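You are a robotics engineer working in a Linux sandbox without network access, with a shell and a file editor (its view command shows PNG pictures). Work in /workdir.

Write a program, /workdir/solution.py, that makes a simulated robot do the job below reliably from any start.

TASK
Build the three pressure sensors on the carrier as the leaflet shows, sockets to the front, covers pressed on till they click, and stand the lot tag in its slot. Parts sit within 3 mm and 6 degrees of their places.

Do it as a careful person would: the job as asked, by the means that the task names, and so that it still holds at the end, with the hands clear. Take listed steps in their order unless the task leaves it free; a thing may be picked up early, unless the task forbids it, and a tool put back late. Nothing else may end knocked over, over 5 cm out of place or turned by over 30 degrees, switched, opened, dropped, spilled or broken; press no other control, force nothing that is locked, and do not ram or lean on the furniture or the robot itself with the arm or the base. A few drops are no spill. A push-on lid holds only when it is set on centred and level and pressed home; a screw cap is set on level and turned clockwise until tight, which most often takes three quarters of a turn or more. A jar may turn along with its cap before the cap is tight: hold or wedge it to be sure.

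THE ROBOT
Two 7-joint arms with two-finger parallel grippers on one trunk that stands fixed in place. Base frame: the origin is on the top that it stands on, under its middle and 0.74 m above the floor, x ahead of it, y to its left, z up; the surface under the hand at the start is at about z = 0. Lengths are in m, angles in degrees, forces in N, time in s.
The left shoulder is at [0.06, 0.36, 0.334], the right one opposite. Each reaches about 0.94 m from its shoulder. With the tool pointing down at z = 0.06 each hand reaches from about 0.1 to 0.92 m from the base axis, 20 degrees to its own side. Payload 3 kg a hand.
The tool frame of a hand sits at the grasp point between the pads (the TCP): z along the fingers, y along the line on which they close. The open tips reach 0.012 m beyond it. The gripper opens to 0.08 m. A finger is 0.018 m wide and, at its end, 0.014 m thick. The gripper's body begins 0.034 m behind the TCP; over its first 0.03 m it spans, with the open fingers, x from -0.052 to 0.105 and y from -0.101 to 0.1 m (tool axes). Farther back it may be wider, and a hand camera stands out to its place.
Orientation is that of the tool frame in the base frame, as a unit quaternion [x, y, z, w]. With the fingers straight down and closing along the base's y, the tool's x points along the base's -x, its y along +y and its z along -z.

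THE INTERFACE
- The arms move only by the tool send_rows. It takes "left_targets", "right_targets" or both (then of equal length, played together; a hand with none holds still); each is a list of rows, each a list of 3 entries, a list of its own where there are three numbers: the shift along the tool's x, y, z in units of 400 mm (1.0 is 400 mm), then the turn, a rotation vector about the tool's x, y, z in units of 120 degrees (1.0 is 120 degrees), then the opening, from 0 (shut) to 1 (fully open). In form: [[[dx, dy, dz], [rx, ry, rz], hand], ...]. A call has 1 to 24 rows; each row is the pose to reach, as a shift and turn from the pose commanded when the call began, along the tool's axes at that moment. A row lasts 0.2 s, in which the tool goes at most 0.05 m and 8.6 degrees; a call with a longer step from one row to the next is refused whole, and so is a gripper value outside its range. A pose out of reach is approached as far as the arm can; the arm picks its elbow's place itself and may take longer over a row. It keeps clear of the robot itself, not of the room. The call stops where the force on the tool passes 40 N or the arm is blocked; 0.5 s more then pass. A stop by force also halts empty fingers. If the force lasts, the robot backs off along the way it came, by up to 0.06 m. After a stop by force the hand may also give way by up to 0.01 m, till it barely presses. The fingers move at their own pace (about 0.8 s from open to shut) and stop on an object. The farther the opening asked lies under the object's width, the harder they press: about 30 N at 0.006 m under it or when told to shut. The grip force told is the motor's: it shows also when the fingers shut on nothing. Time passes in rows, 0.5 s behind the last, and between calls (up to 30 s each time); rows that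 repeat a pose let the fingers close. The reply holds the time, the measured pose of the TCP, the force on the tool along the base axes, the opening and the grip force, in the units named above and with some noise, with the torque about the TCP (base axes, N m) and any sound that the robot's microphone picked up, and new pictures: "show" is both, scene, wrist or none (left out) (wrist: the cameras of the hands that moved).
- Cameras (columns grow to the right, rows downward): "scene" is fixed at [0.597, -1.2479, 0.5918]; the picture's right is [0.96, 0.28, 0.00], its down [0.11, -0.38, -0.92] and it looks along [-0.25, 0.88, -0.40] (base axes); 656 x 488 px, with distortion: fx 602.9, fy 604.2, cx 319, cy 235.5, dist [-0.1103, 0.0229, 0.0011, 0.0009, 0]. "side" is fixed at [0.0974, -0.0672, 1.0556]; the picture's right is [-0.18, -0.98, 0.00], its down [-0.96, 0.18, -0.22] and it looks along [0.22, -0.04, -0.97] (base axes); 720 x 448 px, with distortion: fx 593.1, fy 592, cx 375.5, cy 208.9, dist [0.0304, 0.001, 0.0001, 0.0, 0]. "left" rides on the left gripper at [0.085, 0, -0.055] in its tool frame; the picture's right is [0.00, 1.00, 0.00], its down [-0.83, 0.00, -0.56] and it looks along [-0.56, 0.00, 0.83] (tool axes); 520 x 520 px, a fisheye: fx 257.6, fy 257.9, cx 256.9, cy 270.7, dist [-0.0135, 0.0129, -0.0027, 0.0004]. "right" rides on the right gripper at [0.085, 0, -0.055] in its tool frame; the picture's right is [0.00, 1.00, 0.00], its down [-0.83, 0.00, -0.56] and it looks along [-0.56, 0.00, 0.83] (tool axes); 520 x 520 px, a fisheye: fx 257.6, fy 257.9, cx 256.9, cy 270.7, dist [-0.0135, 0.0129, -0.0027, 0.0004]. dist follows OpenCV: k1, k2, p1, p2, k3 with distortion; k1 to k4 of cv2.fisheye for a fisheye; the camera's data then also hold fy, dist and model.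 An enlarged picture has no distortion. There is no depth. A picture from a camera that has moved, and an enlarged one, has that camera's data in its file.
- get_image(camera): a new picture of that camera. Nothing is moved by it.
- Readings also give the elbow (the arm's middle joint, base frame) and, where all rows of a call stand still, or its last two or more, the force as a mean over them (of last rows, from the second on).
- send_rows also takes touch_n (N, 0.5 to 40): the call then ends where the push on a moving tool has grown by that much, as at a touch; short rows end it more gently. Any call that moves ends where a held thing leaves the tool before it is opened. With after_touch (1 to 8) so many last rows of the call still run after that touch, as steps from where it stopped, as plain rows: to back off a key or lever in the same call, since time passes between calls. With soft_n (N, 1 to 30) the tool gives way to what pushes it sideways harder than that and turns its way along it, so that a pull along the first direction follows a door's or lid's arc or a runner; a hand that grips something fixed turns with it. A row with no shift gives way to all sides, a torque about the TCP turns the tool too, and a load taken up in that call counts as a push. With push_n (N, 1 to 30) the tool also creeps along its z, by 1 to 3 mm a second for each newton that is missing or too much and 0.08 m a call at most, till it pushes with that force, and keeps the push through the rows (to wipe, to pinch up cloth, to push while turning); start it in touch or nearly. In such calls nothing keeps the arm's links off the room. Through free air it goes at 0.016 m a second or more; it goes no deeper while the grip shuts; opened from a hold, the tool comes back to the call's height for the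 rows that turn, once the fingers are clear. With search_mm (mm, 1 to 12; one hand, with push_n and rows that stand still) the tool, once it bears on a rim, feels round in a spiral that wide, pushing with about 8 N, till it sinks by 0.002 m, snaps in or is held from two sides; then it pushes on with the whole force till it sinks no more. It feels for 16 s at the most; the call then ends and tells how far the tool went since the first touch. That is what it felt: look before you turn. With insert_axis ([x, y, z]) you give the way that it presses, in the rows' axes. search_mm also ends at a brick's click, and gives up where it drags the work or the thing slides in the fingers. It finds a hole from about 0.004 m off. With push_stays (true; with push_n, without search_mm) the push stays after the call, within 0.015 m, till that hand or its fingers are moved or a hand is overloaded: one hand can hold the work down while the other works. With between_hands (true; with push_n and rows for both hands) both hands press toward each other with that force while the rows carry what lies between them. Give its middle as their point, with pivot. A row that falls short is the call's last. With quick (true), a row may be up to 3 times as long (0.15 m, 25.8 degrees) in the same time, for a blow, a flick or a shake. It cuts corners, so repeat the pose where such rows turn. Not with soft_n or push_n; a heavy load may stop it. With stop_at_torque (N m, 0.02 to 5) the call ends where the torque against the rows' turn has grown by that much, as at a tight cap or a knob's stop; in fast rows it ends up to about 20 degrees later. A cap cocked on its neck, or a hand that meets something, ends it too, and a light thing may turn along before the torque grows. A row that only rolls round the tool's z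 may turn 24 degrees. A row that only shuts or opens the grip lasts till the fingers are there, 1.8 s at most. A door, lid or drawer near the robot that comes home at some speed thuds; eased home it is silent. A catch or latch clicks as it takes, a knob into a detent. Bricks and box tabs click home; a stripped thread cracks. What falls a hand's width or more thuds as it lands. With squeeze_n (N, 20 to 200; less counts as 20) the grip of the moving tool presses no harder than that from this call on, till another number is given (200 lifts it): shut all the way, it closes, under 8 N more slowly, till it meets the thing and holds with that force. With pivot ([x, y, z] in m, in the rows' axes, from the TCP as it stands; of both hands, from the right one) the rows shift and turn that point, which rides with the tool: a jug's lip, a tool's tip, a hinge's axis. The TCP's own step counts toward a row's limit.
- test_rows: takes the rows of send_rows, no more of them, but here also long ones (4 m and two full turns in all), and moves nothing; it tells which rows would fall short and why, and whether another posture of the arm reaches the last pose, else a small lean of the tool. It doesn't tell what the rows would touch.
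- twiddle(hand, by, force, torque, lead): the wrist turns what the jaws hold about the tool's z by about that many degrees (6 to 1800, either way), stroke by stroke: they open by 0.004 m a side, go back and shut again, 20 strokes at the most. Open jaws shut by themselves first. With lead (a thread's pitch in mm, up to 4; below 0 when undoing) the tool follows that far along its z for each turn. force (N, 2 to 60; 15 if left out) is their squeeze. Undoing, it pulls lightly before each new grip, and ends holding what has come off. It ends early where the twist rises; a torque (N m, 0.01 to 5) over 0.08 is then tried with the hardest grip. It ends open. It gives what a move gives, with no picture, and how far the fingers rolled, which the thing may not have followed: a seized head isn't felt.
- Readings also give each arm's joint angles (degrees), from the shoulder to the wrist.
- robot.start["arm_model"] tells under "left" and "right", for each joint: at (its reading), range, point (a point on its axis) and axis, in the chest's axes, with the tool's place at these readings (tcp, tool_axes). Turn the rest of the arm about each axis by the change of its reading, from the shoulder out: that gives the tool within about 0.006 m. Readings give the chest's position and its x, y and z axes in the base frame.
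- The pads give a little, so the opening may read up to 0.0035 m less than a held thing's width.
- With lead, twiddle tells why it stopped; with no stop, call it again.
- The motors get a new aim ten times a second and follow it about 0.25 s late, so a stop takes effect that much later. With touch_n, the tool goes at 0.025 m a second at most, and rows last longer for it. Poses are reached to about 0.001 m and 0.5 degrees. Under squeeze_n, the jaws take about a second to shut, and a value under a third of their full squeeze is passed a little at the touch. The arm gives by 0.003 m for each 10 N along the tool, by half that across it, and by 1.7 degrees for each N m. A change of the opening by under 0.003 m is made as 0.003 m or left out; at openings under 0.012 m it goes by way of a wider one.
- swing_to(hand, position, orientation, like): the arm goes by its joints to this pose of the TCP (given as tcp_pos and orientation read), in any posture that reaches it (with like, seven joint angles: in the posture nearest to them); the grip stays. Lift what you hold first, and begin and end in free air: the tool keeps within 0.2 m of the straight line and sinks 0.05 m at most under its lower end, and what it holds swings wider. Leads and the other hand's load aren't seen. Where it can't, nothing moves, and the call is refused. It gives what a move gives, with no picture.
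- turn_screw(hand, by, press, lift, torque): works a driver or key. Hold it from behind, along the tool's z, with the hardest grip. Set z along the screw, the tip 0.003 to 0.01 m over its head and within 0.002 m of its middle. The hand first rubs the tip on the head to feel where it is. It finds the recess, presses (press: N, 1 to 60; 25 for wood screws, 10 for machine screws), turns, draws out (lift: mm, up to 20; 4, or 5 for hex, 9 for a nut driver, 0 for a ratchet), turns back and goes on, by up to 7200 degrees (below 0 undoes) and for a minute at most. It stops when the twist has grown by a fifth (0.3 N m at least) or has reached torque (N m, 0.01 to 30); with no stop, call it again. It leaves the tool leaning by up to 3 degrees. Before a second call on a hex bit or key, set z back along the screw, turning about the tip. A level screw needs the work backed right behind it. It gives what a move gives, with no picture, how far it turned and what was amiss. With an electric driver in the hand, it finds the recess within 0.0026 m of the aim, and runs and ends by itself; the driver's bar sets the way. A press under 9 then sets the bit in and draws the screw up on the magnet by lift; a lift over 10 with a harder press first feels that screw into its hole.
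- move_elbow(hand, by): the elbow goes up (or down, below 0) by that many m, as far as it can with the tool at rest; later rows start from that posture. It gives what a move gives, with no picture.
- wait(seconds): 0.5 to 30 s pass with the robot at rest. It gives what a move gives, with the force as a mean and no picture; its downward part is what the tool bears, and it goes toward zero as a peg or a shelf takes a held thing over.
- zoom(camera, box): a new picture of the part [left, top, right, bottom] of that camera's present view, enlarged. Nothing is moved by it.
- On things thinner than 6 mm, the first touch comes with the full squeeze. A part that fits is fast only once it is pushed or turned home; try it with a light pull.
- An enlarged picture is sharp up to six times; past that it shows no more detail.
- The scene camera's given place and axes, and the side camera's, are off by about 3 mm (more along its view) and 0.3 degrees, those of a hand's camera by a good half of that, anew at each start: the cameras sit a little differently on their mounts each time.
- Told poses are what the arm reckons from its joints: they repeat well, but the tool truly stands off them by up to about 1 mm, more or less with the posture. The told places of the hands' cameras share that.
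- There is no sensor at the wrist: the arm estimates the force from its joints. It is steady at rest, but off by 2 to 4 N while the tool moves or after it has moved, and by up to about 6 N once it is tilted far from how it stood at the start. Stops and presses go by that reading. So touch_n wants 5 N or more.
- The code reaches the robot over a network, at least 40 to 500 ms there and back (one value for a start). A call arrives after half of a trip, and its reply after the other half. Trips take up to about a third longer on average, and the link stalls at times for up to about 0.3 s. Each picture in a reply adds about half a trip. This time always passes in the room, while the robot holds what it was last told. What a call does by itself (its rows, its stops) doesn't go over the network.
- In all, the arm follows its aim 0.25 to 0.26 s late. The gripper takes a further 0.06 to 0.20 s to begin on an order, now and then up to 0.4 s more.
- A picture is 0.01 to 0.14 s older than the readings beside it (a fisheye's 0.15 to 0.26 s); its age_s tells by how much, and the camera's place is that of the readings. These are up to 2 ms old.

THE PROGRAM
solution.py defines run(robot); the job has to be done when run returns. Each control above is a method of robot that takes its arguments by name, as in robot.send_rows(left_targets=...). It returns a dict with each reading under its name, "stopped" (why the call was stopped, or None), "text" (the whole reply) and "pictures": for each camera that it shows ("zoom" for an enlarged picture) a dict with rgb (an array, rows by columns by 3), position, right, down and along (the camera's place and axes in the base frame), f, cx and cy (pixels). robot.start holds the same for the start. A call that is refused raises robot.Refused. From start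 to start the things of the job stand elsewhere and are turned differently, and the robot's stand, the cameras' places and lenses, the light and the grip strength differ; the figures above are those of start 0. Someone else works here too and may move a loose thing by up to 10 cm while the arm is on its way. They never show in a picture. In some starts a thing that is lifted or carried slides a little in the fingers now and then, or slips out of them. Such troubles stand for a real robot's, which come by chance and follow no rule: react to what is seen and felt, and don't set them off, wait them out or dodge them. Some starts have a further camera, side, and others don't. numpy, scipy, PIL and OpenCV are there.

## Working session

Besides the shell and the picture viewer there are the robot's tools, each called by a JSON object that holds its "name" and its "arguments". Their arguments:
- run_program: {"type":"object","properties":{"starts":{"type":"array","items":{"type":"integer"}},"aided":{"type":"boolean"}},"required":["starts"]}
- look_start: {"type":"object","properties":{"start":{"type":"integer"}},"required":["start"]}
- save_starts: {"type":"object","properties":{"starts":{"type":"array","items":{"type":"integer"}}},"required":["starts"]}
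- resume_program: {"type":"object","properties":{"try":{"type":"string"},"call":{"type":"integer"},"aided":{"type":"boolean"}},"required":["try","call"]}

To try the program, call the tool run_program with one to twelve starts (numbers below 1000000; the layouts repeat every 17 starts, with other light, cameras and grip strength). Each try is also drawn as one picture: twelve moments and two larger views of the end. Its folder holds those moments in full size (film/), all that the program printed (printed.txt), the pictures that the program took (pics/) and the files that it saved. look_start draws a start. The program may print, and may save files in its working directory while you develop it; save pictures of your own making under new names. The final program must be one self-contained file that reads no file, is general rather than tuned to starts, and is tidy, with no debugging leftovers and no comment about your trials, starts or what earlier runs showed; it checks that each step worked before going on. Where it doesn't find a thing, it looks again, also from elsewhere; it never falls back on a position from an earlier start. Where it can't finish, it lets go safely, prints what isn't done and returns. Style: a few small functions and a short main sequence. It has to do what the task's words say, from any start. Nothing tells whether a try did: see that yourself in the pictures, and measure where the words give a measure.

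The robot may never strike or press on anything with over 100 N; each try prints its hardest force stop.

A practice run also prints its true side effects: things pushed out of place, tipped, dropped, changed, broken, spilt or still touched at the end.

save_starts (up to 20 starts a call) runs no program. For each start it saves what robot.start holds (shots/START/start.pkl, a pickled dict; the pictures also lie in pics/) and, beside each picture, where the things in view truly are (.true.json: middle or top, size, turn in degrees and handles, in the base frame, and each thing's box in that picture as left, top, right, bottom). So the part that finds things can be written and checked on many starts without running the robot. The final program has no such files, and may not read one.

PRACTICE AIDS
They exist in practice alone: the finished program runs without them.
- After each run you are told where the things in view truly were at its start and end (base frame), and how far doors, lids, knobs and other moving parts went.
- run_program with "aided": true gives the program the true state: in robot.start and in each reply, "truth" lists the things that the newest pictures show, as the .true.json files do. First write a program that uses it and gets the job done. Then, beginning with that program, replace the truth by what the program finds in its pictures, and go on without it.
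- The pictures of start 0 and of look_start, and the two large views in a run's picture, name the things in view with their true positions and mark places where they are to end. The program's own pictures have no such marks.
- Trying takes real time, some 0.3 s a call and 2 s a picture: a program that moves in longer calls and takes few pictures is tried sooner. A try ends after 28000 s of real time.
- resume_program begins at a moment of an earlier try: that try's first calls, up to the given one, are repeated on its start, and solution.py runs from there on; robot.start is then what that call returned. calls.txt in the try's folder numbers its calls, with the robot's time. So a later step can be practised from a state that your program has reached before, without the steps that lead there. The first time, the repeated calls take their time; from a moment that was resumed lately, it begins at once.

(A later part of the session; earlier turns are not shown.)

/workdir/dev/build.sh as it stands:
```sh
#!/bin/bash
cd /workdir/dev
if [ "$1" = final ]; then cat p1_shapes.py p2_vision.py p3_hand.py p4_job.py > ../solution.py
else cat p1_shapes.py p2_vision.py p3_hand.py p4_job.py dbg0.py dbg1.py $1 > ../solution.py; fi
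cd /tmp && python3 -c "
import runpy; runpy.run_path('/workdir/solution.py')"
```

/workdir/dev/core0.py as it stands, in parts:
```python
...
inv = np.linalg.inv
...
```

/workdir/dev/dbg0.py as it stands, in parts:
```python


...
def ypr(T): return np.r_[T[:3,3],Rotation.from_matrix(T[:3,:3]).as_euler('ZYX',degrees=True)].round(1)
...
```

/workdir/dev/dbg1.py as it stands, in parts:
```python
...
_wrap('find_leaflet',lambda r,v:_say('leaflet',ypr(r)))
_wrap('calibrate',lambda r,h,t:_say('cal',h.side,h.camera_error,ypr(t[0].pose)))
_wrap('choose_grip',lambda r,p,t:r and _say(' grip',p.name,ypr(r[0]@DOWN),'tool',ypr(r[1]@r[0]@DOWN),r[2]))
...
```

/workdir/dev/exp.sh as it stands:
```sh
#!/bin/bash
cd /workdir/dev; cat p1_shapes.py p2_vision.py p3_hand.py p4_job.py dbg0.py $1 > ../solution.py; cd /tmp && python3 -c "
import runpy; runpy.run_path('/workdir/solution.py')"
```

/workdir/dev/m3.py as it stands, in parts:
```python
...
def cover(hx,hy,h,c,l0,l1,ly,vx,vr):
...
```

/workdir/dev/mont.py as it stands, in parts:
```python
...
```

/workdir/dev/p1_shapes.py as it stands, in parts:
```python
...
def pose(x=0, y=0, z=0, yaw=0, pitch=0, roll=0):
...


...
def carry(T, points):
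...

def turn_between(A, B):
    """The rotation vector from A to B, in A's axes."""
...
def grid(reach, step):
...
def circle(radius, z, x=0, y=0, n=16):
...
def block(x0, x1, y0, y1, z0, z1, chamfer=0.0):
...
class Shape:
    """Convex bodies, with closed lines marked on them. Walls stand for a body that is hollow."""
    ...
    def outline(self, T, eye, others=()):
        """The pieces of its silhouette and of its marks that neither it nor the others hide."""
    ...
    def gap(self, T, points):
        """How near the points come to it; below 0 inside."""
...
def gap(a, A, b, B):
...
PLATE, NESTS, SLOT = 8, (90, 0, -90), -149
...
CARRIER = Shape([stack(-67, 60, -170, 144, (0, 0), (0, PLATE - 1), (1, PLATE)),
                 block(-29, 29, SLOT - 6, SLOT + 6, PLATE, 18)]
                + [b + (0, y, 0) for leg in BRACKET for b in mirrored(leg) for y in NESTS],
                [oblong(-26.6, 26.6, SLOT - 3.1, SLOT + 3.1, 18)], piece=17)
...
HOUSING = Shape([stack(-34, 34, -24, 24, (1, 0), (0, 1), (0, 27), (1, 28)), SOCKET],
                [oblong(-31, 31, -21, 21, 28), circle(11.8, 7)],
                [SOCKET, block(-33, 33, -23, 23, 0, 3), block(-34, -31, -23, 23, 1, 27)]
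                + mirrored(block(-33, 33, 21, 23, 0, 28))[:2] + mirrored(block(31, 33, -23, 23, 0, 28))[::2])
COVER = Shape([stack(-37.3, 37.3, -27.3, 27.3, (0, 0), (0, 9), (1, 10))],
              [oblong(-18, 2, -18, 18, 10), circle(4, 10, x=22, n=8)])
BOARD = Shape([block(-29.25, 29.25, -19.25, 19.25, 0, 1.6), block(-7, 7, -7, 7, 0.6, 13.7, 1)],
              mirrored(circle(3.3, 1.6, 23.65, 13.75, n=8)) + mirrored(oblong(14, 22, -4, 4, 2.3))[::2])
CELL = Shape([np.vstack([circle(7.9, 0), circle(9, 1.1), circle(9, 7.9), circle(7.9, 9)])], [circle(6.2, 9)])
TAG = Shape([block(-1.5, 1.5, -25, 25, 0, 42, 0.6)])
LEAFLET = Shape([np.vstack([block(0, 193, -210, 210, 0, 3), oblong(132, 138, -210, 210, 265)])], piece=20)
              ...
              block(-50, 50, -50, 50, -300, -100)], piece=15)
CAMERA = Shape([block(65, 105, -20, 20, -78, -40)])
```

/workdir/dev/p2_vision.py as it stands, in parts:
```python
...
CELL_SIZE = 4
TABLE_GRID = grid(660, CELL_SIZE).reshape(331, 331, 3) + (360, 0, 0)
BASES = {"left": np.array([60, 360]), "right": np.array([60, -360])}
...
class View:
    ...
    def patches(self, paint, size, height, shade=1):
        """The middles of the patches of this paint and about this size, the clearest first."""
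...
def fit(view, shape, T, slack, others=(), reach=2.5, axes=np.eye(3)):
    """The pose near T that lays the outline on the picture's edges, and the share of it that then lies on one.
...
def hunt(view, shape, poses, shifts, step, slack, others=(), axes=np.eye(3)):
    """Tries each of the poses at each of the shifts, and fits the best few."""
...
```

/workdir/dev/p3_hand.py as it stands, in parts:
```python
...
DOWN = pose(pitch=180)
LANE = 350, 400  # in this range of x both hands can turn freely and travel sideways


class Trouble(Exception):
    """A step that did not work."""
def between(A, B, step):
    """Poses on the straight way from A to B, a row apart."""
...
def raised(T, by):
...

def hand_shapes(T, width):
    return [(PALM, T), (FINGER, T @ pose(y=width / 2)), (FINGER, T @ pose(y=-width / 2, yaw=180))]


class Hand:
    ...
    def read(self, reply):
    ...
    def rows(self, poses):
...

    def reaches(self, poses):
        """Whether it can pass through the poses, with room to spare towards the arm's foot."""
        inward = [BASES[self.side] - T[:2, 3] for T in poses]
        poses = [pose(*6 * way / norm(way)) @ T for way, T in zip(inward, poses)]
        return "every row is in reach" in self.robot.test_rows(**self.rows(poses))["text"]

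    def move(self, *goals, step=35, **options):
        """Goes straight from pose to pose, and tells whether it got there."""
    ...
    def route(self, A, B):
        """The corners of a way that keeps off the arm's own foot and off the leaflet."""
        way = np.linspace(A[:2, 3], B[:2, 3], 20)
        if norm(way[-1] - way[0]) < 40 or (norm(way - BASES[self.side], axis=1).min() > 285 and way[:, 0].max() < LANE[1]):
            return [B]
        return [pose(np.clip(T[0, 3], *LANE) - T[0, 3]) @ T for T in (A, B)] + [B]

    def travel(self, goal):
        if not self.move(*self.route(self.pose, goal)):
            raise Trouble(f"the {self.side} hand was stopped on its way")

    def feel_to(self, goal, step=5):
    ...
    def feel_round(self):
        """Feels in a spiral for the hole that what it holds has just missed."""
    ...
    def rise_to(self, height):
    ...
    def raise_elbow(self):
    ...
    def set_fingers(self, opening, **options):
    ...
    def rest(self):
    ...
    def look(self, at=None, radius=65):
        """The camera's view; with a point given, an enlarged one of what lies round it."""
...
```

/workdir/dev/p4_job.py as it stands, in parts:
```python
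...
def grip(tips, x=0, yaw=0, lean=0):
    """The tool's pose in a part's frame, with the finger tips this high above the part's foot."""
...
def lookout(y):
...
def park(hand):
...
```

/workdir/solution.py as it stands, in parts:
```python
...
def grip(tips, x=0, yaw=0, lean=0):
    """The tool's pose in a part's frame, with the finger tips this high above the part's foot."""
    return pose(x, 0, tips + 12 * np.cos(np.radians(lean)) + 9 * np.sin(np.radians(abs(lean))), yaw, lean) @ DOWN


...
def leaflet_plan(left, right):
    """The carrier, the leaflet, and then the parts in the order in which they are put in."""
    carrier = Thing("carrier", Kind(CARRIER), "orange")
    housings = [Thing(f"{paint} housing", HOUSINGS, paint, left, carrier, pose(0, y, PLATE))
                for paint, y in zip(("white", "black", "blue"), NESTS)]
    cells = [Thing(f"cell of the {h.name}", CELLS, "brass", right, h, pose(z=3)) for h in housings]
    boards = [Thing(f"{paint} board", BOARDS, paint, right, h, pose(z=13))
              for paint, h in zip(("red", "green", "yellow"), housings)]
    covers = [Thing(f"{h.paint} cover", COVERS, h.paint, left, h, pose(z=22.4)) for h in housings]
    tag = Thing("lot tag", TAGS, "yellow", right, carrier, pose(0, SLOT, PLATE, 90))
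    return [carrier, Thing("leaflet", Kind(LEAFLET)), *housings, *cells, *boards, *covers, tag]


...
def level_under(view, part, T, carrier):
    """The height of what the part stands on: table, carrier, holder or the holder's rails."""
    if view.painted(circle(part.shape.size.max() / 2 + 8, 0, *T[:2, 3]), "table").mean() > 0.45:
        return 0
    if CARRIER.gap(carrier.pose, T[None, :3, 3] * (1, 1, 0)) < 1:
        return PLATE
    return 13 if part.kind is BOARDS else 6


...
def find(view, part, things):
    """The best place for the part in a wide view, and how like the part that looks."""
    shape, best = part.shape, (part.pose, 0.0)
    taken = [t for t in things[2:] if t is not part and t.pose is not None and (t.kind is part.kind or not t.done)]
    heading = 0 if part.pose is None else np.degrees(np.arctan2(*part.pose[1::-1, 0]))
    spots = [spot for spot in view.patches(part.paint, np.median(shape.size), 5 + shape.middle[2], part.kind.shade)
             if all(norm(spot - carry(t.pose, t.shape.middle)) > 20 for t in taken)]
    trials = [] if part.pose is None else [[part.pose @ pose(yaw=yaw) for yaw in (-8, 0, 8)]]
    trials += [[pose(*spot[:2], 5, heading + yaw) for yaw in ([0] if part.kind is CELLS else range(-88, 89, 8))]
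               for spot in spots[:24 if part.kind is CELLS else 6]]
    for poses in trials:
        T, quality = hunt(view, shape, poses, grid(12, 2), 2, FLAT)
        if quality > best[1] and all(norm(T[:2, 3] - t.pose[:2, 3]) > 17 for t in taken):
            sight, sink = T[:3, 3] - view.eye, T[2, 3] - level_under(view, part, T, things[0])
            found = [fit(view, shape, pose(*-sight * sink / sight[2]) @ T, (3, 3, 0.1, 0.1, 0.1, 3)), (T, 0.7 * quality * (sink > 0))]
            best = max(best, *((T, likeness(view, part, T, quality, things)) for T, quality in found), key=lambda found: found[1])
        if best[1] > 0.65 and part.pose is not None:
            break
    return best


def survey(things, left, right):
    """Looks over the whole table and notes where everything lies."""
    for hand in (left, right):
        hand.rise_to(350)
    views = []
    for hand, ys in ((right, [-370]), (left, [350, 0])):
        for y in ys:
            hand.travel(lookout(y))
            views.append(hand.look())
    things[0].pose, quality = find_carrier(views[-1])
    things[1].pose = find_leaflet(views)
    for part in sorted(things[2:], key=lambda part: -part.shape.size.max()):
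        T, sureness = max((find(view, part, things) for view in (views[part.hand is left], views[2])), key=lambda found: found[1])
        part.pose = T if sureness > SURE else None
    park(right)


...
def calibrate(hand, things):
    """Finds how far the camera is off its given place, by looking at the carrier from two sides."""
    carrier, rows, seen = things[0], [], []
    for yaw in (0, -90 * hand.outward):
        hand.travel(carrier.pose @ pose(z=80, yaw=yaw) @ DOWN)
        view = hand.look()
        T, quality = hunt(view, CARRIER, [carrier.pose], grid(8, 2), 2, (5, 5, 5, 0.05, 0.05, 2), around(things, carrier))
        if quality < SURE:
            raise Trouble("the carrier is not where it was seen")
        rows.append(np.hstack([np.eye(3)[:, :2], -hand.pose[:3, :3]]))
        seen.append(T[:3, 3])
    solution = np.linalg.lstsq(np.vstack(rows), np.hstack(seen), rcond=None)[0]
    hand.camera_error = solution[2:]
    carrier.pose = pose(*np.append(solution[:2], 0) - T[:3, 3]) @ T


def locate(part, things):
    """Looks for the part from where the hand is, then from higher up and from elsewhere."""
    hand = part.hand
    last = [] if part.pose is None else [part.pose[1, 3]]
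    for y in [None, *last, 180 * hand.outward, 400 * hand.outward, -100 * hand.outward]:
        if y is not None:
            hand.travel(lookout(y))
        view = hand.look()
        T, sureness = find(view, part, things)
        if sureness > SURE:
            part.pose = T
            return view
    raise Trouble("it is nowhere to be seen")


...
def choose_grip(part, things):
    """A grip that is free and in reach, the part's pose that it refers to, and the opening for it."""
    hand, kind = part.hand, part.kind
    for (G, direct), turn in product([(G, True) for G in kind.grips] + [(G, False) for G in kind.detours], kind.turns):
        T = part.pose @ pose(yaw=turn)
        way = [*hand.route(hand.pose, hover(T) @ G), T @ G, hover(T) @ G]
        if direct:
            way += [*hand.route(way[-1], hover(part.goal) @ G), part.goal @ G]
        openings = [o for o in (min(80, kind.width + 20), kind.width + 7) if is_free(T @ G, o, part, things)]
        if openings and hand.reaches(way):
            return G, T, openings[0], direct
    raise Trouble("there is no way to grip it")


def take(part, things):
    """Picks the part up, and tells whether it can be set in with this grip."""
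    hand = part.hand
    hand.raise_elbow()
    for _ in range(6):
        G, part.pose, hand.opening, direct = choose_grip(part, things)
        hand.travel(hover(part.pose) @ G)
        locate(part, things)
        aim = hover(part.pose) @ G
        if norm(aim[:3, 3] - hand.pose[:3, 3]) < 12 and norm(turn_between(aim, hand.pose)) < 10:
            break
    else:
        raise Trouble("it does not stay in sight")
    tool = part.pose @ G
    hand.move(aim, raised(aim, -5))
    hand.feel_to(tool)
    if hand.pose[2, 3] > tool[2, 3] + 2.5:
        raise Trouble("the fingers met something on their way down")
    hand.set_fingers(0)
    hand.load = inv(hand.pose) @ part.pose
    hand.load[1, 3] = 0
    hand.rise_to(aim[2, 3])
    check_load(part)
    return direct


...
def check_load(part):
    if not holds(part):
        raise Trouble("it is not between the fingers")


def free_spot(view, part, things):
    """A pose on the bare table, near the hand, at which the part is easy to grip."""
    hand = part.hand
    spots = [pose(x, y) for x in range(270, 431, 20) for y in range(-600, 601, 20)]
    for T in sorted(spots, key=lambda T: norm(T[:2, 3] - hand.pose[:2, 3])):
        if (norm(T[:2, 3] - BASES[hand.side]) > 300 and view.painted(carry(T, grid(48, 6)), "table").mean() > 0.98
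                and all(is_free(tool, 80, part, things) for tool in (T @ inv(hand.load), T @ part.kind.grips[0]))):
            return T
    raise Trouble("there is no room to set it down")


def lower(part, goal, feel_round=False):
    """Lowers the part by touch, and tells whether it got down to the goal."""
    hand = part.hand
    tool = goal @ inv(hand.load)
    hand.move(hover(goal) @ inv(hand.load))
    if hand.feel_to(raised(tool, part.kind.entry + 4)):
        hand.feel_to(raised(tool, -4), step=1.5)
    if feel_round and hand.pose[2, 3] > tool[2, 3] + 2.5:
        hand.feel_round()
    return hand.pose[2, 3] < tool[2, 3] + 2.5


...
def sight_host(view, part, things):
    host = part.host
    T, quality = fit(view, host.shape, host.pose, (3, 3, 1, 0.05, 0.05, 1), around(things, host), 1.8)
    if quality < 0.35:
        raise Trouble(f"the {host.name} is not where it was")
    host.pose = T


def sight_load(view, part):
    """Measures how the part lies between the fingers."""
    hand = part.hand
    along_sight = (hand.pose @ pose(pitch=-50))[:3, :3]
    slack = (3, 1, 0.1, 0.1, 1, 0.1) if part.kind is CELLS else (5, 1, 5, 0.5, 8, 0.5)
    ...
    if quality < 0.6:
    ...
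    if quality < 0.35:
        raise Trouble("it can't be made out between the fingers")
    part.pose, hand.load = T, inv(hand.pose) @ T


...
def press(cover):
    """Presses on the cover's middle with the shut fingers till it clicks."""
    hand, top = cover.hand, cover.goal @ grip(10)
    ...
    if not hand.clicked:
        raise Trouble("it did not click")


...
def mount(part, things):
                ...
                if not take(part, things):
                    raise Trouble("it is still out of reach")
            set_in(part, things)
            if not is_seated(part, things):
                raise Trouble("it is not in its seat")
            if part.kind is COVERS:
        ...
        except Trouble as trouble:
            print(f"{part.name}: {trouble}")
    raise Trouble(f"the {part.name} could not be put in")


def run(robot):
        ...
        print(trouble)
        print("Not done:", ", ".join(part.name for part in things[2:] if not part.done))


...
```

```bash
cd /workdir; python3 dev/mont.py v/a.png 3 520 1 runs/016_start3/pics/{167,194}_right.png runs/016_start3/pics/083_left.png 2>&1 | tail -1; grep 'holder' -A12 shots/3/pics/000_scene.true.json | head -40
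```

```text
{"time_s": 0.0, "things": [{"name": "lot tag", "centre": [0.386, -0.313, 0.027], "size": [0.05, 0.003, 0.042], "yaw": -72.0, "tilt": 0, "foot_top_z": [0.006, 0.048], "box": [440, 211, 461, 224]}, {"name": "white sensor housing", "centre": [0.173, 0.252, 0.014], "size": [0.048, 0.082, 0.028], "yaw": -90.0, "tilt": 0, "foot_top_z": [0.0, 0.028], "box": [213, 269, 238, 304]}, {"name": "pressure cell", "centre": [0.223, -0.293, 0.01], "size": [0.018, 0.018, 0.009], "yaw": -72.0, "tilt": 0, "foot_top_z": [0.006, 0.015], "box": [442, 274, 450, 283]}, {"name": "red sensor board", "centre": [0.345, -0.404, 0.02], "size": [0.039, 0.059, 0.014], "yaw": -72.0, "tilt": 0, "foot_top_z": [0.013, 0.027], "box": [472, 225, 495, 248]}, {"name": "black sensor housing", "centre": [0.26, 0.402, 0.014], "size": [0.048, 0.082, 0.028], "yaw": -115.0, "tilt": 0, "foot_top_z": [0.0, 0.028], "box": [159, 233, 192, 266]}, {"name": "pressure cell", "centre": [0.245, -0.36, 0.01], "size": [0.018, 0.018, 0.009], "yaw": -72.0, "tilt": 0, "foot_top_z": [0.006, 0.015], "box": [467, 268, 475, 275]}, {"name": "green sensor board", "centre": [0.299, -0.264, 0.02], "size": [0.039, 0.059, 0.014], "yaw": -72.0, "tilt": 0, "foot_top_z": [0.013, 0.027], "box": [422, 237, 444, 262]}, {"name": "blue sensor housing", "centre": [0.297, 0.223, 0.014], "size": [0.048, 0.082, 0.028], "yaw": -81.0, "tilt": 0, "foot_top_z": [0.0, 0.028], "box": [234, 224, 254, 257]}, {"name": "pressure cell", "centre": [0.267, -0.426, 0.01], "size": [0.018, 0.018, 0.009], "yaw": -72.0, "tilt": 0, "foot_top_z": [0.006, 0.015]}, {"name": "yellow sensor board", "centre": [0.322, -0.334, 0.02], "size": [0.039, 0.059, 0.014], "yaw": -72.0, "tilt": 0, "foot_top_z": [0.013, 0.027], "box": [447, 231, 470, 255]}, {"name": "white sensor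 cover", "centre": [0.468, 0.39, 0.005], "size": [0.055, 0.075, 0.01], "yaw": -93.0, "tilt": 0, "foot_top_z": [0.0, 0.01], "box": [182, 173, 207, 199]}, {"name": "black sensor cover", "centre": [0.403, 0.184, 0.005], "size": [0.055, 0.075, 0.01], "yaw": -90.0, "tilt": 0, "foot_top_z": [0.0, 0.01], "box": [252, 195, 275, 222]}, {"name": "blue sensor cover", "centre": [0.483, 0.287, 0.005], "size": [0.055, 0.075, 0.01], "yaw": -98.0, "tilt": 0, "foot_top_z": [0.0, 0.01], "box": [218, 170, 245, 196]}, {"name": "leaflet", "centre": [0.558, 0.002, 0.133], "size": [0.42, 0.193, 0.265], "yaw": -90.0, "tilt": 0, "foot_top_z": [0.0, 0.265], "box": [247, 77, 426, 196]}, {"name": "sensor parts holder", "centre": [0.3, -0.341, 0.008], "size": [0.23, 0.22, 0.016], "yaw": -72.0, "tilt": 0, "foot_top_z": [0.0, 0.016], "box": [405, 206, 505, 304]}]}
```

View /workdir/v/a.png

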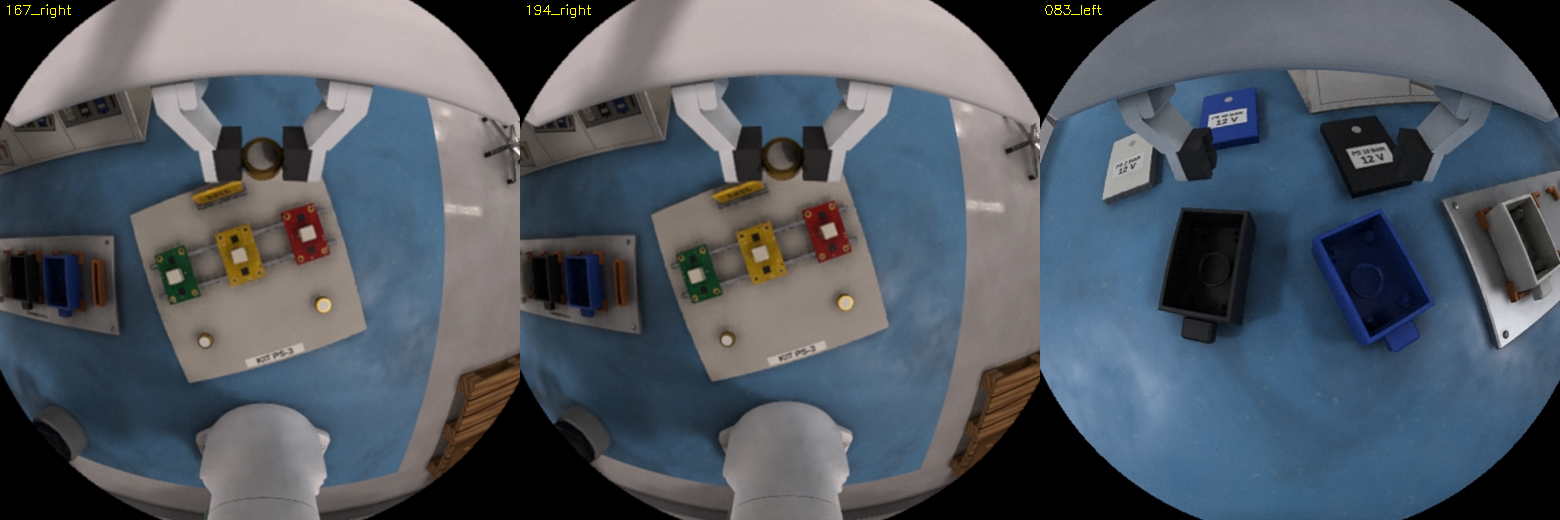

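```bash
cd /workdir; cat > dev/e11.py <<'E'

def run(robot):
    import re
    left, right = Hand(robot, "left"), Hand(robot, "right")
    def why(h,poses):
        t=robot.test_rows(**h.rows(poses))['text']
        if 'every row' in t: return 'ok'
        m=re.search(r'short by ([\d.]+) m',t); row=int(re.search(r'row (\d+)',t).group(1))-len(poses)
        return ('B' if 'body' in t else 'J' if 'joint' in t else 'O' if 'other' in t.split(';')[0] else '?')+str(int(1000*float(m.group(1))))+'^'*(-row)
    for h in (left,right): h.rise_to(350)
    park(left); right.travel(lookout(-370)); right.raise_elbow()
    for az in (-15,15):
      for r in (125,131,137):
        for lean in (42,45,48):
          out=[]
          for off in (-30,-20,0,20,30):
            P=pose(60,-360,6,az)@pose(r,yaw=off); G=grip(2,lean=lean)
            out.append(f'{off}:'+why(right,[P@pose(45,0,50)@G,P@G]))
          print('R',az,r,lean,*out)
    for lean in (45,48):
      for off in (0,28):
        P=pose(60,-360,30,15)@pose(150,yaw=off); G=grip(2,lean=lean)
        right.move(P@pose(45,0,50)@G,P@G)
        right.move(pose(60,-360,30,15)@pose(115,yaw=off)@G,step=3)
        r=robot.wait(seconds=.5)
        print(lean,off,ypr(right.pose@DOWN),norm(right.pose[:2,3]-BASES['right']).round(1),right.stopped,r['right_joint angles'],r['right_elbow'])
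        right.move(P@pose(45,0,50)@G)
E
dev/exp.sh e11.py
```

```text
(no output)
```

{"name": "run_program", "arguments": {"starts": [0], "aided": true}}

```text
start 0: the program ran to its end; ended at 39 s after 112 calls; force stops 0; side effects: none; picture: runs/020_start0/film.png
truly, at the start (base frame, m): lot tag middle [0.478, -0.402, 0.027], turned -89.0 degrees; white sensor housing middle [0.271, 0.202, 0.014], turned -97.0 degrees; pressure cell middle [0.329, -0.336, 0.01], turned -89.0 degrees; red sensor board middle [0.413, -0.478, 0.02], turned -89.0 degrees; black sensor housing middle [0.161, 0.237, 0.014], turned -118.0 degrees; pressure cell middle [0.33, -0.406, 0.01], turned -89.0 degrees; green sensor board middle [0.409, -0.33, 0.02], turned -89.0 degrees; blue sensor housing middle [0.149, 0.034, 0.014], turned -105.0 degrees; pressure cell middle [0.332, -0.476, 0.01], turned -89.0 degrees; yellow sensor board middle [0.411, -0.404, 0.02], turned -89.0 degrees; white sensor cover middle [0.404, 0.28, 0.005], turned -90.0 degrees; black sensor cover middle [0.306, 0.088, 0.005], turned -89.0 degrees; blue sensor cover middle [0.388, 0.182, 0.005], turned -92.0 degrees; leaflet middle [0.638, -0.168, 0.133], turned -89.0 degrees; sensor parts holder middle [0.388, -0.404, 0.008], turned -89.0 degrees
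truly, at the end (base frame, m): lot tag middle [0.478, -0.402, 0.027], turned -89.0 degrees; white sensor housing middle [0.271, 0.202, 0.014], turned -97.0 degrees; pressure cell middle [0.329, -0.336, 0.01], turned -89.0 degrees; red sensor board middle [0.413, -0.478, 0.02], turned -89.0 degrees; black sensor housing middle [0.161, 0.237, 0.014], turned -118.0 degrees; pressure cell middle [0.33, -0.406, 0.01], turned -89.0 degrees; green sensor board middle [0.409, -0.33, 0.02], turned -89.0 degrees; blue sensor housing middle [0.149, 0.034, 0.014], turned -105.0 degrees; pressure cell middle [0.332, -0.476, 0.01], turned -89.0 degrees; yellow sensor board middle [0.411, -0.404, 0.02], turned -89.0 degrees; white sensor cover middle [0.404, 0.28, 0.005], turned -90.0 degrees; black sensor cover middle [0.306, 0.088, 0.005], turned -89.0 degrees; blue sensor cover middle [0.388, 0.182, 0.005], turned -92.0 degrees; sensor parts holder middle [0.388, -0.404, 0.008], turned -89.0 degrees; leaflet middle [0.638, -0.168, 0.133], turned -89.0 degrees
R -15 125 42 -30:B24 -20:B24 0:B20 20:B24 30:B24
R -15 125 45 -30:B17 -20:B15 0:B13 20:B17 30:B15
R -15 125 48 -30:B8 -20:B7 0:B4 20:B8 30:B8
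R -15 131 42 -30:B14 -20:B14 0:B11 20:B14 30:B13
R -15 131 45 -30:B6 -20:B6 0:ok 20:B6 30:B4
R -15 131 48 -30:ok -20:ok 0:ok 20:ok 30:ok
R -15 137 42 -30:B4 -20:B4 0:ok 20:B4 30:ok
R -15 137 45 -30:ok -20:ok 0:ok 20:ok 30:ok
R -15 137 48 -30:ok -20:ok 0:ok 20:ok 30:ok
R 15 125 42 -30:B31 -20:B29 0:B25 20:B29 30:B31
R 15 125 45 -30:B23 -20:B21 0:B18 20:B22 30:B22
R 15 125 48 -30:B14 -20:B13 0:B10 20:B14 30:B15
R 15 131 42 -30:B21 -20:B20 0:B17 20:B21 30:B20
R 15 131 45 -30:B13 -20:B13 0:B8 20:B13 30:B13
R 15 131 48 -30:B4 -20:B4 0:ok 20:B4 30:B4
R 15 137 42 -30:B10 -20:B10 0:B7 20:B11 30:B8
R 15 137 45 -30:ok -20:ok 0:ok 20:ok 30:ok
R 15 137 48 -30:ok -20:ok 0:ok 20:ok 30:ok
45 0 [ 192.4 -325.2   46.5   14.8   44.8   -0.4] 136.9 None [-7.1, 8.3, 19.8, 170.2, -5.5, 47.1, 4.1] [0.185, -0.3472, 0.636]
45 28 [ 192.6 -324.7   46.4   42.9   45.2   -0.2] 137.2 None [-0.9, 8.5, 24.1, 170.6, -22.7, 47.9, 3.9] [0.1819, -0.3279, 0.6349]
48 0 [ 185.7 -326.2   46.7   15.2   47.9    0.2] 130.2 None [-6.4, 10.0, 18.8, 169.1, -5.4, 49.7, 3.9] [0.1939, -0.348, 0.6318]
48 28 [ 191.5 -325.4   46.9   43.    48.     0.1] 136.0 None [-3.2, 10.7, 26.3, 168.9, -23.5, 51.2, 4.9] [0.1929, -0.331, 0.631]
```

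```bash
cd /workdir/dev; mkdir -p old; cp p?_*.py old/; python3 - <<'E'
import re
s=open('p1_shapes.py').read()
s=s.replace('CAMERA = Shape([block(65, 105, -20, 20, -78, -40)])','CAMERAS = Shape([block(65, 105, -20, 20, -78, -40), block(-52.5, -30, -21, 21, -82, -45.5)], piece=6)')
open('p1_shapes.py','w').write(s)

s=open('p3_hand.py').read()
s=s.replace('''LANE = 350, 400  # in this range of x both hands can turn freely and travel sideways
''','''LANE = 350, 400  # with its wrist in this range of x, a hand can turn freely and travel sideways
''')
s=s.replace('''def hand_shapes(T, width):''','''def wrist(T):
    return carry(T, np.array([0, 0, -210]))[:2]


def hand_shapes(T, width):''')
s=s.replace('''    def reaches(self, poses):
        """Whether it can pass through the poses, with room to spare towards the arm's foot."""
        inward = [BASES[self.side] - T[:2, 3] for T in poses]
        poses = [pose(*6 * way / norm(way)) @ T for way, T in zip(inward, poses)]
        return "every row is in reach" in self.robot.test_rows(**self.rows(poses))["text"]
''','''    def reaches(self, goals, spare=6):
        """Whether it can travel from goal to goal, with this much to spare towards the arm's foot."""
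        poses = [T for A, B in zip((self.pose, *goals), goals) for T in self.route(A, B)]
        inward = [BASES[self.side] - T[:2, 3] for T in poses]
        poses = [pose(*spare * way / norm(way)) @ T for way, T in zip(inward, poses)]
        return "every row is in reach" in self.robot.test_rows(**self.rows(poses))["text"]
''')
s=s.replace('''        way = np.linspace(A[:2, 3], B[:2, 3], 20)
        if norm(way[-1] - way[0]) < 40 or (norm(way - BASES[self.side], axis=1).min() > 285 and way[:, 0].max() < LANE[1]):
            return [B]
        return [pose(np.clip(T[0, 3], *LANE) - T[0, 3]) @ T for T in (A, B)] + [B]
''','''        way = np.array([wrist(T) for T in (A, *between(A, B, 20))])
        clear = norm(way - BASES[self.side], axis=1).min() > 290 and way[:, 0].max() < LANE[1] + 10
        if clear or norm(way - way[0], axis=1).max() < 40:
            return [B]
        return [pose(np.clip(wrist(T)[0], *LANE) - wrist(T)[0]) @ T for T in (A, B)] + [B]
''')
s=s.replace('''raise Trouble(f"the {self.side} hand was stopped on its way")''','''raise Trouble(self.stopped or f"the {self.side} hand fell short")''')
open('p3_hand.py','w').write(s)
E
cat > p4_job.py <<'E'


# ---------------------------------------------------------------- the things and how they are handled

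CARRY_HEIGHT = 56
SURE = 0.42  # an outline that fits better than this is taken for the thing


def grip(tips, x=0, yaw=0, lean=0):
    """The tool's pose in a part's frame, with the finger tips this high above the part's foot."""
    return pose(x, 0, tips + 12 * np.cos(np.radians(lean)) + 9 * np.sin(np.radians(abs(lean))), yaw, lean) @ DOWN


@dataclass(eq=False)
class Kind:
    shape: Shape
    painted: float = 1  # the least share of it that shows its paint
    width: float = 0  # between the fingers
    entry: float = 0  # how high above its seat it may first touch something
    grips: tuple = ()  # those with which it can be set in, the best first
    detours: tuple = ()  # those with which it can only be moved to a better place
    turns: tuple = (0,)  # those about z that leave it the same
    shade: float = 1  # how bright it looks, for its paint


@dataclass(eq=False)
class Thing:
    name: str
    kind: Kind
    paint: str = None
    hand: Hand = None
    host: "Thing" = None
    seat: np.ndarray = None  # in the host's frame
    pose: np.ndarray = None  # where it was last seen
    done: bool = False

    @property
    def shape(self):
        return self.kind.shape

    @property
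    def goal(self):
        return self.host.pose @ self.seat


HOUSINGS = Kind(HOUSING, 0.65, 48, 7, [grip(11), *(grip(10, 21, lean=lean) for lean in (15, 25, 35, 45))],
                [grip(10, -21, 180, lean) for lean in (0, 25, 35)], shade=0.55)
CELLS = Kind(CELL, 0.4, 18, 4, [grip(4.2, yaw=90)],
             [*(grip(2, 2, lean=lean) for lean in (20, 35, 45)), grip(3.7, 2, lean=48)], sorted(range(-90, 91, 5), key=abs))
BOARDS = Kind(BOARD, 0.45, 14, 15, [grip(4.5, yaw=90)],
              [grip(4.5, yaw=yaw, lean=lean) for lean in (0, 20, 35, 45) for yaw in (0, 90, -90, 180)])
COVERS = Kind(COVER, 0.85, 54.6, 7, [grip(2), grip(2, -12), grip(2, -24), grip(2, -24, lean=-10),
                                     *(grip(1.5, 15, lean=lean) for lean in (20, 35))])
TAGS = Kind(TAG, 0.4, 50, 10, [grip(26, lean=lean) for lean in (0, 15, 25)], (), (0, 180))


class Bench:
    """What is known of the table. The parts are listed in the leaflet's order."""

    def __init__(self, left, right):
        self.carrier, self.leaflet = Thing("carrier", Kind(CARRIER)), Thing("leaflet", Kind(LEAFLET))
        housings = [Thing(f"{paint} housing", HOUSINGS, paint, left, self.carrier, pose(0, y, PLATE))
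                    for paint, y in zip(("white", "black", "blue"), NESTS)]
        cells = [Thing(f"cell of the {h.name}", CELLS, "brass", right, h, pose(z=3)) for h in housings]
        boards = [Thing(f"{paint} board", BOARDS, paint, right, h, pose(z=13))
                  for paint, h in zip(("red", "green", "yellow"), housings)]
        covers = [Thing(f"{h.paint} cover", COVERS, h.paint, left, h, pose(z=22.4)) for h in housings]
        tag = Thing("lot tag", TAGS, "yellow", right, self.carrier, pose(0, SLOT, PLATE, 90))
        self.parts = [*housings, *cells, *boards, *covers, tag]
        self.bare = np.zeros(TABLE_GRID.shape[:2], bool)

    def around(self, thing):
        return [(t.shape, t.pose) for t in (self.carrier, self.leaflet, *self.parts) if t.pose is not None and t is not thing]


# ---------------------------------------------------------------- finding


def lookout(y):
    return pose(370, y, 250, pitch=10) @ DOWN


def park(hand):
    hand.travel(pose(350, 520 * hand.outward, 250) @ DOWN)


def find_carrier(view):
    poses = [pose(*spot[:2], 0, yaw) @ pose(y=45) for spot in view.patches("orange", 250, 12)[:1] for yaw in range(-20, 21, 2)]
    return hunt(view, CARRIER, poses, grid(42, 3), 3, (10, 10, 1, 0.1, 0.1, 5))


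def find_leaflet(views):
    trials = [hunt(view, LEAFLET, [pose(x, y, 0, yaw) for x in (470, 545) for yaw in range(-12, 13, 3)],
                   grid(40, 5), 5, (20, 20, 1, 0.1, 0.1, 5))[0] for view in views for y in range(-300, 301, 75)]
    return max(trials, key=lambda T: sum(len(view.outline(LEAFLET, T)[0]) * fit(view, LEAFLET, T, [1] * 6)[1] for view in views))


def level_under(view, part, T, bench):
    """The height of what the part stands on: table, carrier, holder or the holder's rails."""
    if view.painted(circle(part.shape.size.max() / 2 + 8, 0, *T[:2, 3]), "table").mean() > 0.3:
        return 0
    if CARRIER.gap(bench.carrier.pose, T[None, :3, 3] * (1, 1, 0)) < 1:
        return PLATE
    return 13 if part.kind is BOARDS else 6


def likeness(view, part, T, quality, bench):
    loose = [(t.shape, t.pose) for t in bench.parts if t.pose is not None and t is not part and not t.done]
    in_sight = len(view.outline(part.shape, T, loose)[0]) / len(part.shape.outline(T, view.eye))
    painted = view.painted(carry(T, part.shape.skin), part.paint, part.kind.shade).mean()
    return quality * min(1, painted / part.kind.painted) * min(1, in_sight / 0.7)


def find(view, part, bench):
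    """The best place for the part in a wide view, and how like the part that looks."""
    shape, best, spin = part.shape, (part.pose, 0.0), 0.01 if part.kind is CELLS else 8
    taken = [t for t in bench.parts if t is not part and t.pose is not None and (t.kind is part.kind or not t.done)]
    heading = 0 if part.pose is None else np.degrees(np.arctan2(*part.pose[1::-1, 0]))
    spots = [spot for spot in view.patches(part.paint, np.median(shape.size), 5 + shape.middle[2], part.kind.shade)
             if all(norm(spot - carry(t.pose, t.shape.middle)) > 20 for t in taken)]
    trials = [] if part.pose is None else [[part.pose @ pose(yaw=yaw) for yaw in (-spin, 0, spin)]]
    trials += [[pose(*spot[:2], 5, heading + yaw) for yaw in ([0] if part.kind is CELLS else range(-88, 89, 8))]
               for spot in spots[:24 if part.kind is CELLS else 6]]
    for poses in trials:
        T, quality = hunt(view, shape, poses, grid(12, 2), 2, (10, 10, 8, 0.1, 0.1, spin))
        if quality > best[1] and all(norm(T[:2, 3] - t.pose[:2, 3]) > 17 for t in taken):
            sight, sink = T[:3, 3] - view.eye, T[2, 3] - level_under(view, part, T, bench)
            found = [fit(view, shape, pose(*-sight * sink / sight[2]) @ T, (3, 3, 0.1, 0.1, 0.1, spin / 2)),
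                     (T, 0.7 * quality * (T[2, 3] > -2))]
            best = max(best, *((T, likeness(view, part, T, quality, bench)) for T, quality in found), key=lambda found: found[1])
        if best[1] > 0.65 and part.pose is not None:
            break
    return best


def survey(bench, left, right):
    """Looks over the whole table and notes where everything lies."""
    for hand in (left, right):
        hand.rise_to(350)
    views = []
    for hand, y in ((right, -370), (left, 350), (left, 0)):
        hand.travel(lookout(y))
        views.append(hand.look())
        bench.bare |= views[-1].painted(TABLE_GRID, "table")
    bench.carrier.pose, quality = find_carrier(views[-1])
    bench.leaflet.pose = find_leaflet(views)
    for part in sorted(bench.parts, key=lambda part: -part.shape.size.max()):
        T, sureness = max((find(view, part, bench) for view in (views[part.hand is left], views[2])), key=lambda found: found[1])
        part.pose = T if sureness > SURE else None
    park(right)


def calibrate(hand, bench):
    """Finds how far the camera is off its given place, by looking at the carrier from two sides."""
    carrier, rows, seen = bench.carrier, [], []
    for yaw in (0, -90 * hand.outward):
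        hand.travel(carrier.pose @ pose(z=80, yaw=yaw) @ DOWN)
        view = hand.look()
        T, quality = hunt(view, CARRIER, [carrier.pose], grid(8, 2), 2, (5, 5, 5, 0.05, 0.05, 2), bench.around(carrier))
        if quality < SURE:
            raise Trouble("the carrier is not where it was seen")
        rows.append(np.hstack([np.eye(3)[:, :2], -hand.pose[:3, :3]]))
        seen.append(T[:3, 3])
    solution = np.linalg.lstsq(np.vstack(rows), np.hstack(seen), rcond=None)[0]
    hand.camera_error = solution[2:]
    carrier.pose = pose(*np.append(solution[:2], 0) - T[:3, 3]) @ T


def locate(part, bench):
    """Looks for the part from where the hand is, then from higher up and from elsewhere."""
    hand = part.hand
    last = [] if part.pose is None else [part.pose[1, 3]]
    for y in [None, *last, 180 * hand.outward, 400 * hand.outward, -100 * hand.outward]:
        if y is not None:
            hand.travel(lookout(y))
        T, sureness = find(hand.look(), part, bench)
        if sureness > SURE:
            part.pose = T
            return
    raise Trouble("it is nowhere to be seen")


# ---------------------------------------------------------------- taking and setting


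def is_free(tool, opening, part, bench):
    hand = hand_shapes(tool, opening) + [(CAMERAS, tool)]
    return (all(carry(T, shape.corners)[:, 2].min() > 0.5 for shape, T in hand)
            and all(gap(shape, T, other, place) > (8 if other is LEAFLET else 0.5)
                    for other, place in bench.around(part) for shape, T in hand))


def hover(T):
    return raised(T, CARRY_HEIGHT - T[2, 3])


def approach(T, G):
    """From where the hand comes to a part at T: from above and, as far as it leans, a little from behind."""
    tool = hover(T) @ G
    return pose(*-20 * tool[:2, 2]) @ tool


def choose_grip(part, bench):
    """A grip that is free and in reach, the part's pose that it refers to, and the opening for it."""
    hand, kind = part.hand, part.kind
    for grips, spare in ((kind.grips, 6), (kind.detours, 6), (kind.detours, 0)):
        for G, turn in product(grips, kind.turns):
            T = part.pose @ pose(yaw=turn)
            if norm(wrist(T @ G) - BASES[hand.side]) < 240 + 40 * norm((T @ G)[:2, 2]):
                continue
            way = [approach(T, G), T @ G, approach(T, G)]
            if grips is kind.grips:
                way += [hover(part.goal) @ G, part.goal @ G]
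            openings = [o for o in (min(80, kind.width + 20), kind.width + 7) if is_free(T @ G, o, part, bench)]
            if openings and hand.reaches(way, spare):
                return G, T, openings[0], grips is kind.grips
    raise Trouble("there is no way to grip it")


def take(part, bench):
    """Picks the part up, and tells whether it can be set in with this grip."""
    hand = part.hand
    hand.raise_elbow()
    for _ in range(6):
        G, part.pose, hand.opening, direct = choose_grip(part, bench)
        hand.travel(approach(part.pose, G))
        locate(part, bench)
        aim = approach(part.pose, G)
        if norm(aim[:3, 3] - hand.pose[:3, 3]) < 12 and norm(turn_between(aim, hand.pose)) < 10:
            break
    else:
        raise Trouble("it does not stay in sight")
    tool = part.pose @ G
    hand.move(aim, raised(aim, -5))
    hand.feel_to(tool)
    if hand.pose[2, 3] > tool[2, 3] + 2.5:
        raise Trouble("the hand met something on its way down")
    hand.set_fingers(0)
    hand.load = inv(hand.pose) @ part.pose
    hand.load[1, 3] = 0
    hand.move(aim)
    check_load(part)
    return direct


def holds(part):
    return part.hand.load is not None and -4 < part.hand.width - part.kind.width < 3


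def check_load(part):
    if not holds(part):
        raise Trouble("it is not between the fingers")


def free_spots(part, bench):
    """Poses on the bare table at which the part is easy to grip, the nearest first."""
    hand, room = part.hand, int((part.shape.size.max() + 50) / CELL_SIZE)
    bare = (cv2.blur(bench.bare.astype(np.float32), (room, room)) > 0.97) & (abs(TABLE_GRID[..., 1]) < 560)
    spots = TABLE_GRID[::4, ::4][bare[::4, ::4]]
    for spot in sorted(spots, key=lambda spot: norm(spot[:2] - hand.pose[:2, 3])):
        T = pose(*spot)
        tools = T @ inv(hand.load), T @ part.kind.grips[0]
        if (250 < spot[0] < 520 and all(norm(wrist(tool) - BASES[hand.side]) > 300 for tool in tools)
                and all(gap(part.shape, T, *other) > 20 for other in bench.around(part))
                and all(is_free(tool, 80, part, bench) for tool in tools)
                and hand.reaches([hover(T) @ inv(hand.load), *tools])):
            yield T


def lower(part, goal, feel_round=False):
    """Lowers the part by touch, and tells whether it got down to the goal."""
    hand = part.hand
    tool = goal @ inv(hand.load)
    hand.move(hover(goal) @ inv(hand.load))
    if hand.feel_to(raised(tool, part.kind.entry + 4)):
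        hand.feel_to(raised(tool, -4), step=1.5)
    if feel_round and hand.pose[2, 3] > tool[2, 3] + 2.5:
        hand.feel_round()
    return hand.pose[2, 3] < tool[2, 3] + 2.5


def lift(hand):
    hand.move(hover(hand.pose @ hand.load) @ inv(hand.load))


def release(part):
    hand = part.hand
    part.pose, hand.load = hand.pose @ hand.load, None
    hand.set_fingers(part.kind.width + 7)
    hand.rise_to(hand.pose[2, 3] + CARRY_HEIGHT - part.pose[2, 3])


def set_down(part, bench):
    hand = part.hand
    for goal in free_spots(part, bench):
        hand.travel(hover(goal) @ inv(hand.load))
        check_load(part)
        if lower(part, goal):
            return release(part)
        lift(hand)
    raise Trouble("there is no room to set it down")


def sight_host(view, part, bench):
    host = part.host
    T, quality = fit(view, host.shape, host.pose, (3, 3, 1, 0.05, 0.05, 1), bench.around(host), 1.8)
    if quality < 0.35:
        raise Trouble(f"the {host.name} is not where it was")
    host.pose = T


def sight_load(view, part):
    """Measures how the part lies between the fingers."""
    hand = part.hand
    along_sight = (hand.pose @ pose(pitch=-50))[:3, :3]
    slack = (3, 1, 0.1, 0.1, 1, 0.1) if part.kind is CELLS else (5, 1, 5, 0.5, 8, 0.5)
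    T, quality = fit(view, part.shape, hand.pose @ hand.load, slack, axes=along_sight)
    if quality < 0.6:
        poses = [hand.pose @ pose(pitch=pitch) @ hand.load for pitch in range(-24, 25, 6)]
        shifts = grid(14, 2)[:, [0, 2, 1]] @ hand.pose[:3, :3].T
        T, quality = max((T, quality), hunt(view, part.shape, poses, shifts, 2, slack, axes=along_sight), key=lambda found: found[1])
    if quality < 0.35:
        raise Trouble("it can't be made out between the fingers")
    part.pose, hand.load = T, inv(hand.pose) @ T


def set_in(part, bench):
    hand = part.hand
    for attempt in range(3):
        if attempt:
            lift(hand)
        hand.travel(hover(part.goal) @ inv(hand.load))
        view = hand.look(raised(part.goal, 20)[:3, 3])
        check_load(part)
        sight_load(view, part)
        sight_host(view, part, bench)
        if lower(part, part.goal, feel_round=attempt > 0):
            break
    release(part)


def is_seated(part, bench):
    view = part.hand.look(carry(part.goal, part.shape.middle))
    sight_host(view, part, bench)
    slack = (2, 2, 0.1, 2, 2, 0.1) if part.kind is CELLS else (2, 2, 2, 2, 2, 2)
    part.pose, quality = fit(view, part.shape, part.goal, slack, bench.around(part))
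    return quality > SURE and norm(part.pose[:3, 3] - part.goal[:3, 3]) < 2.2 and norm(turn_between(part.goal, part.pose)) < 4


def press(cover):
    """Presses on the cover's middle with the shut fingers till it clicks."""
    hand, top = cover.hand, cover.goal @ grip(10)
    hand.travel(raised(top, 30))
    hand.set_fingers(0)
    if hand.feel_to(raised(top, 5)):
        hand.feel_to(raised(top, -4), step=1.5)
    for _ in range(8):
        if hand.clicked or hand.force[2] > 31:
            break
        hand.move(raised(hand.pose, -2), step=1)
    hand.move(raised(top, 50))
    if not hand.clicked:
        raise Trouble("it did not click")


def empty_hand(part, bench):
    hand = part.hand
    hand.rest()
    if holds(part):
        lift(hand)
        set_down(part, bench)
    elif hand.load is not None:
        part.pose, hand.load = hand.pose @ hand.load, None
    hand.rise_to(90)
    hand.set_fingers(80)


def mount(part, bench):
    for attempt in range(6):
        try:
            if attempt or part.pose is None:
                empty_hand(part, bench)
                locate(part, bench)
            part.hand.clicked = False
            if not take(part, bench):
                set_down(part, bench)
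                if not take(part, bench):
                    raise Trouble("it is still out of reach")
            set_in(part, bench)
            if not is_seated(part, bench):
                raise Trouble("it is not in its seat")
            if part.kind is COVERS:
                press(part)
            part.done = True
            return
        except Trouble as trouble:
            print(f"{part.name}: {trouble}")
    empty_hand(part, bench)
    raise Trouble(f"the {part.name} could not be put in")


def run(robot):
    left, right = Hand(robot, "left"), Hand(robot, "right")
    bench = Bench(left, right)
    try:
        survey(bench, left, right)
        for hand in (left, right):
            calibrate(hand, bench)
            park(hand)
        for hand, parts in groupby(bench.parts, key=lambda part: part.hand):
            for part in parts:
                mount(part, bench)
            park(hand)
    except (Trouble, robot.Refused) as trouble:
        print(trouble)
        print("Not done:", ", ".join(part.name for part in bench.parts if not part.done))
E
sed -i 's/ypr(t\[0\].pose)/ypr(t.carrier.pose)/; s/_say(.    test.,r\[.text.\]\[:230\]/_say("    test",r["text"][5:110]/' dbg1.py; grep -n 'test' dbg1.py; ./build.sh
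```

```text
18:            if k=='test_rows' and 'every row' not in r['text']: _say("    test",r["text"][5:110].replace('\n',' '))
```

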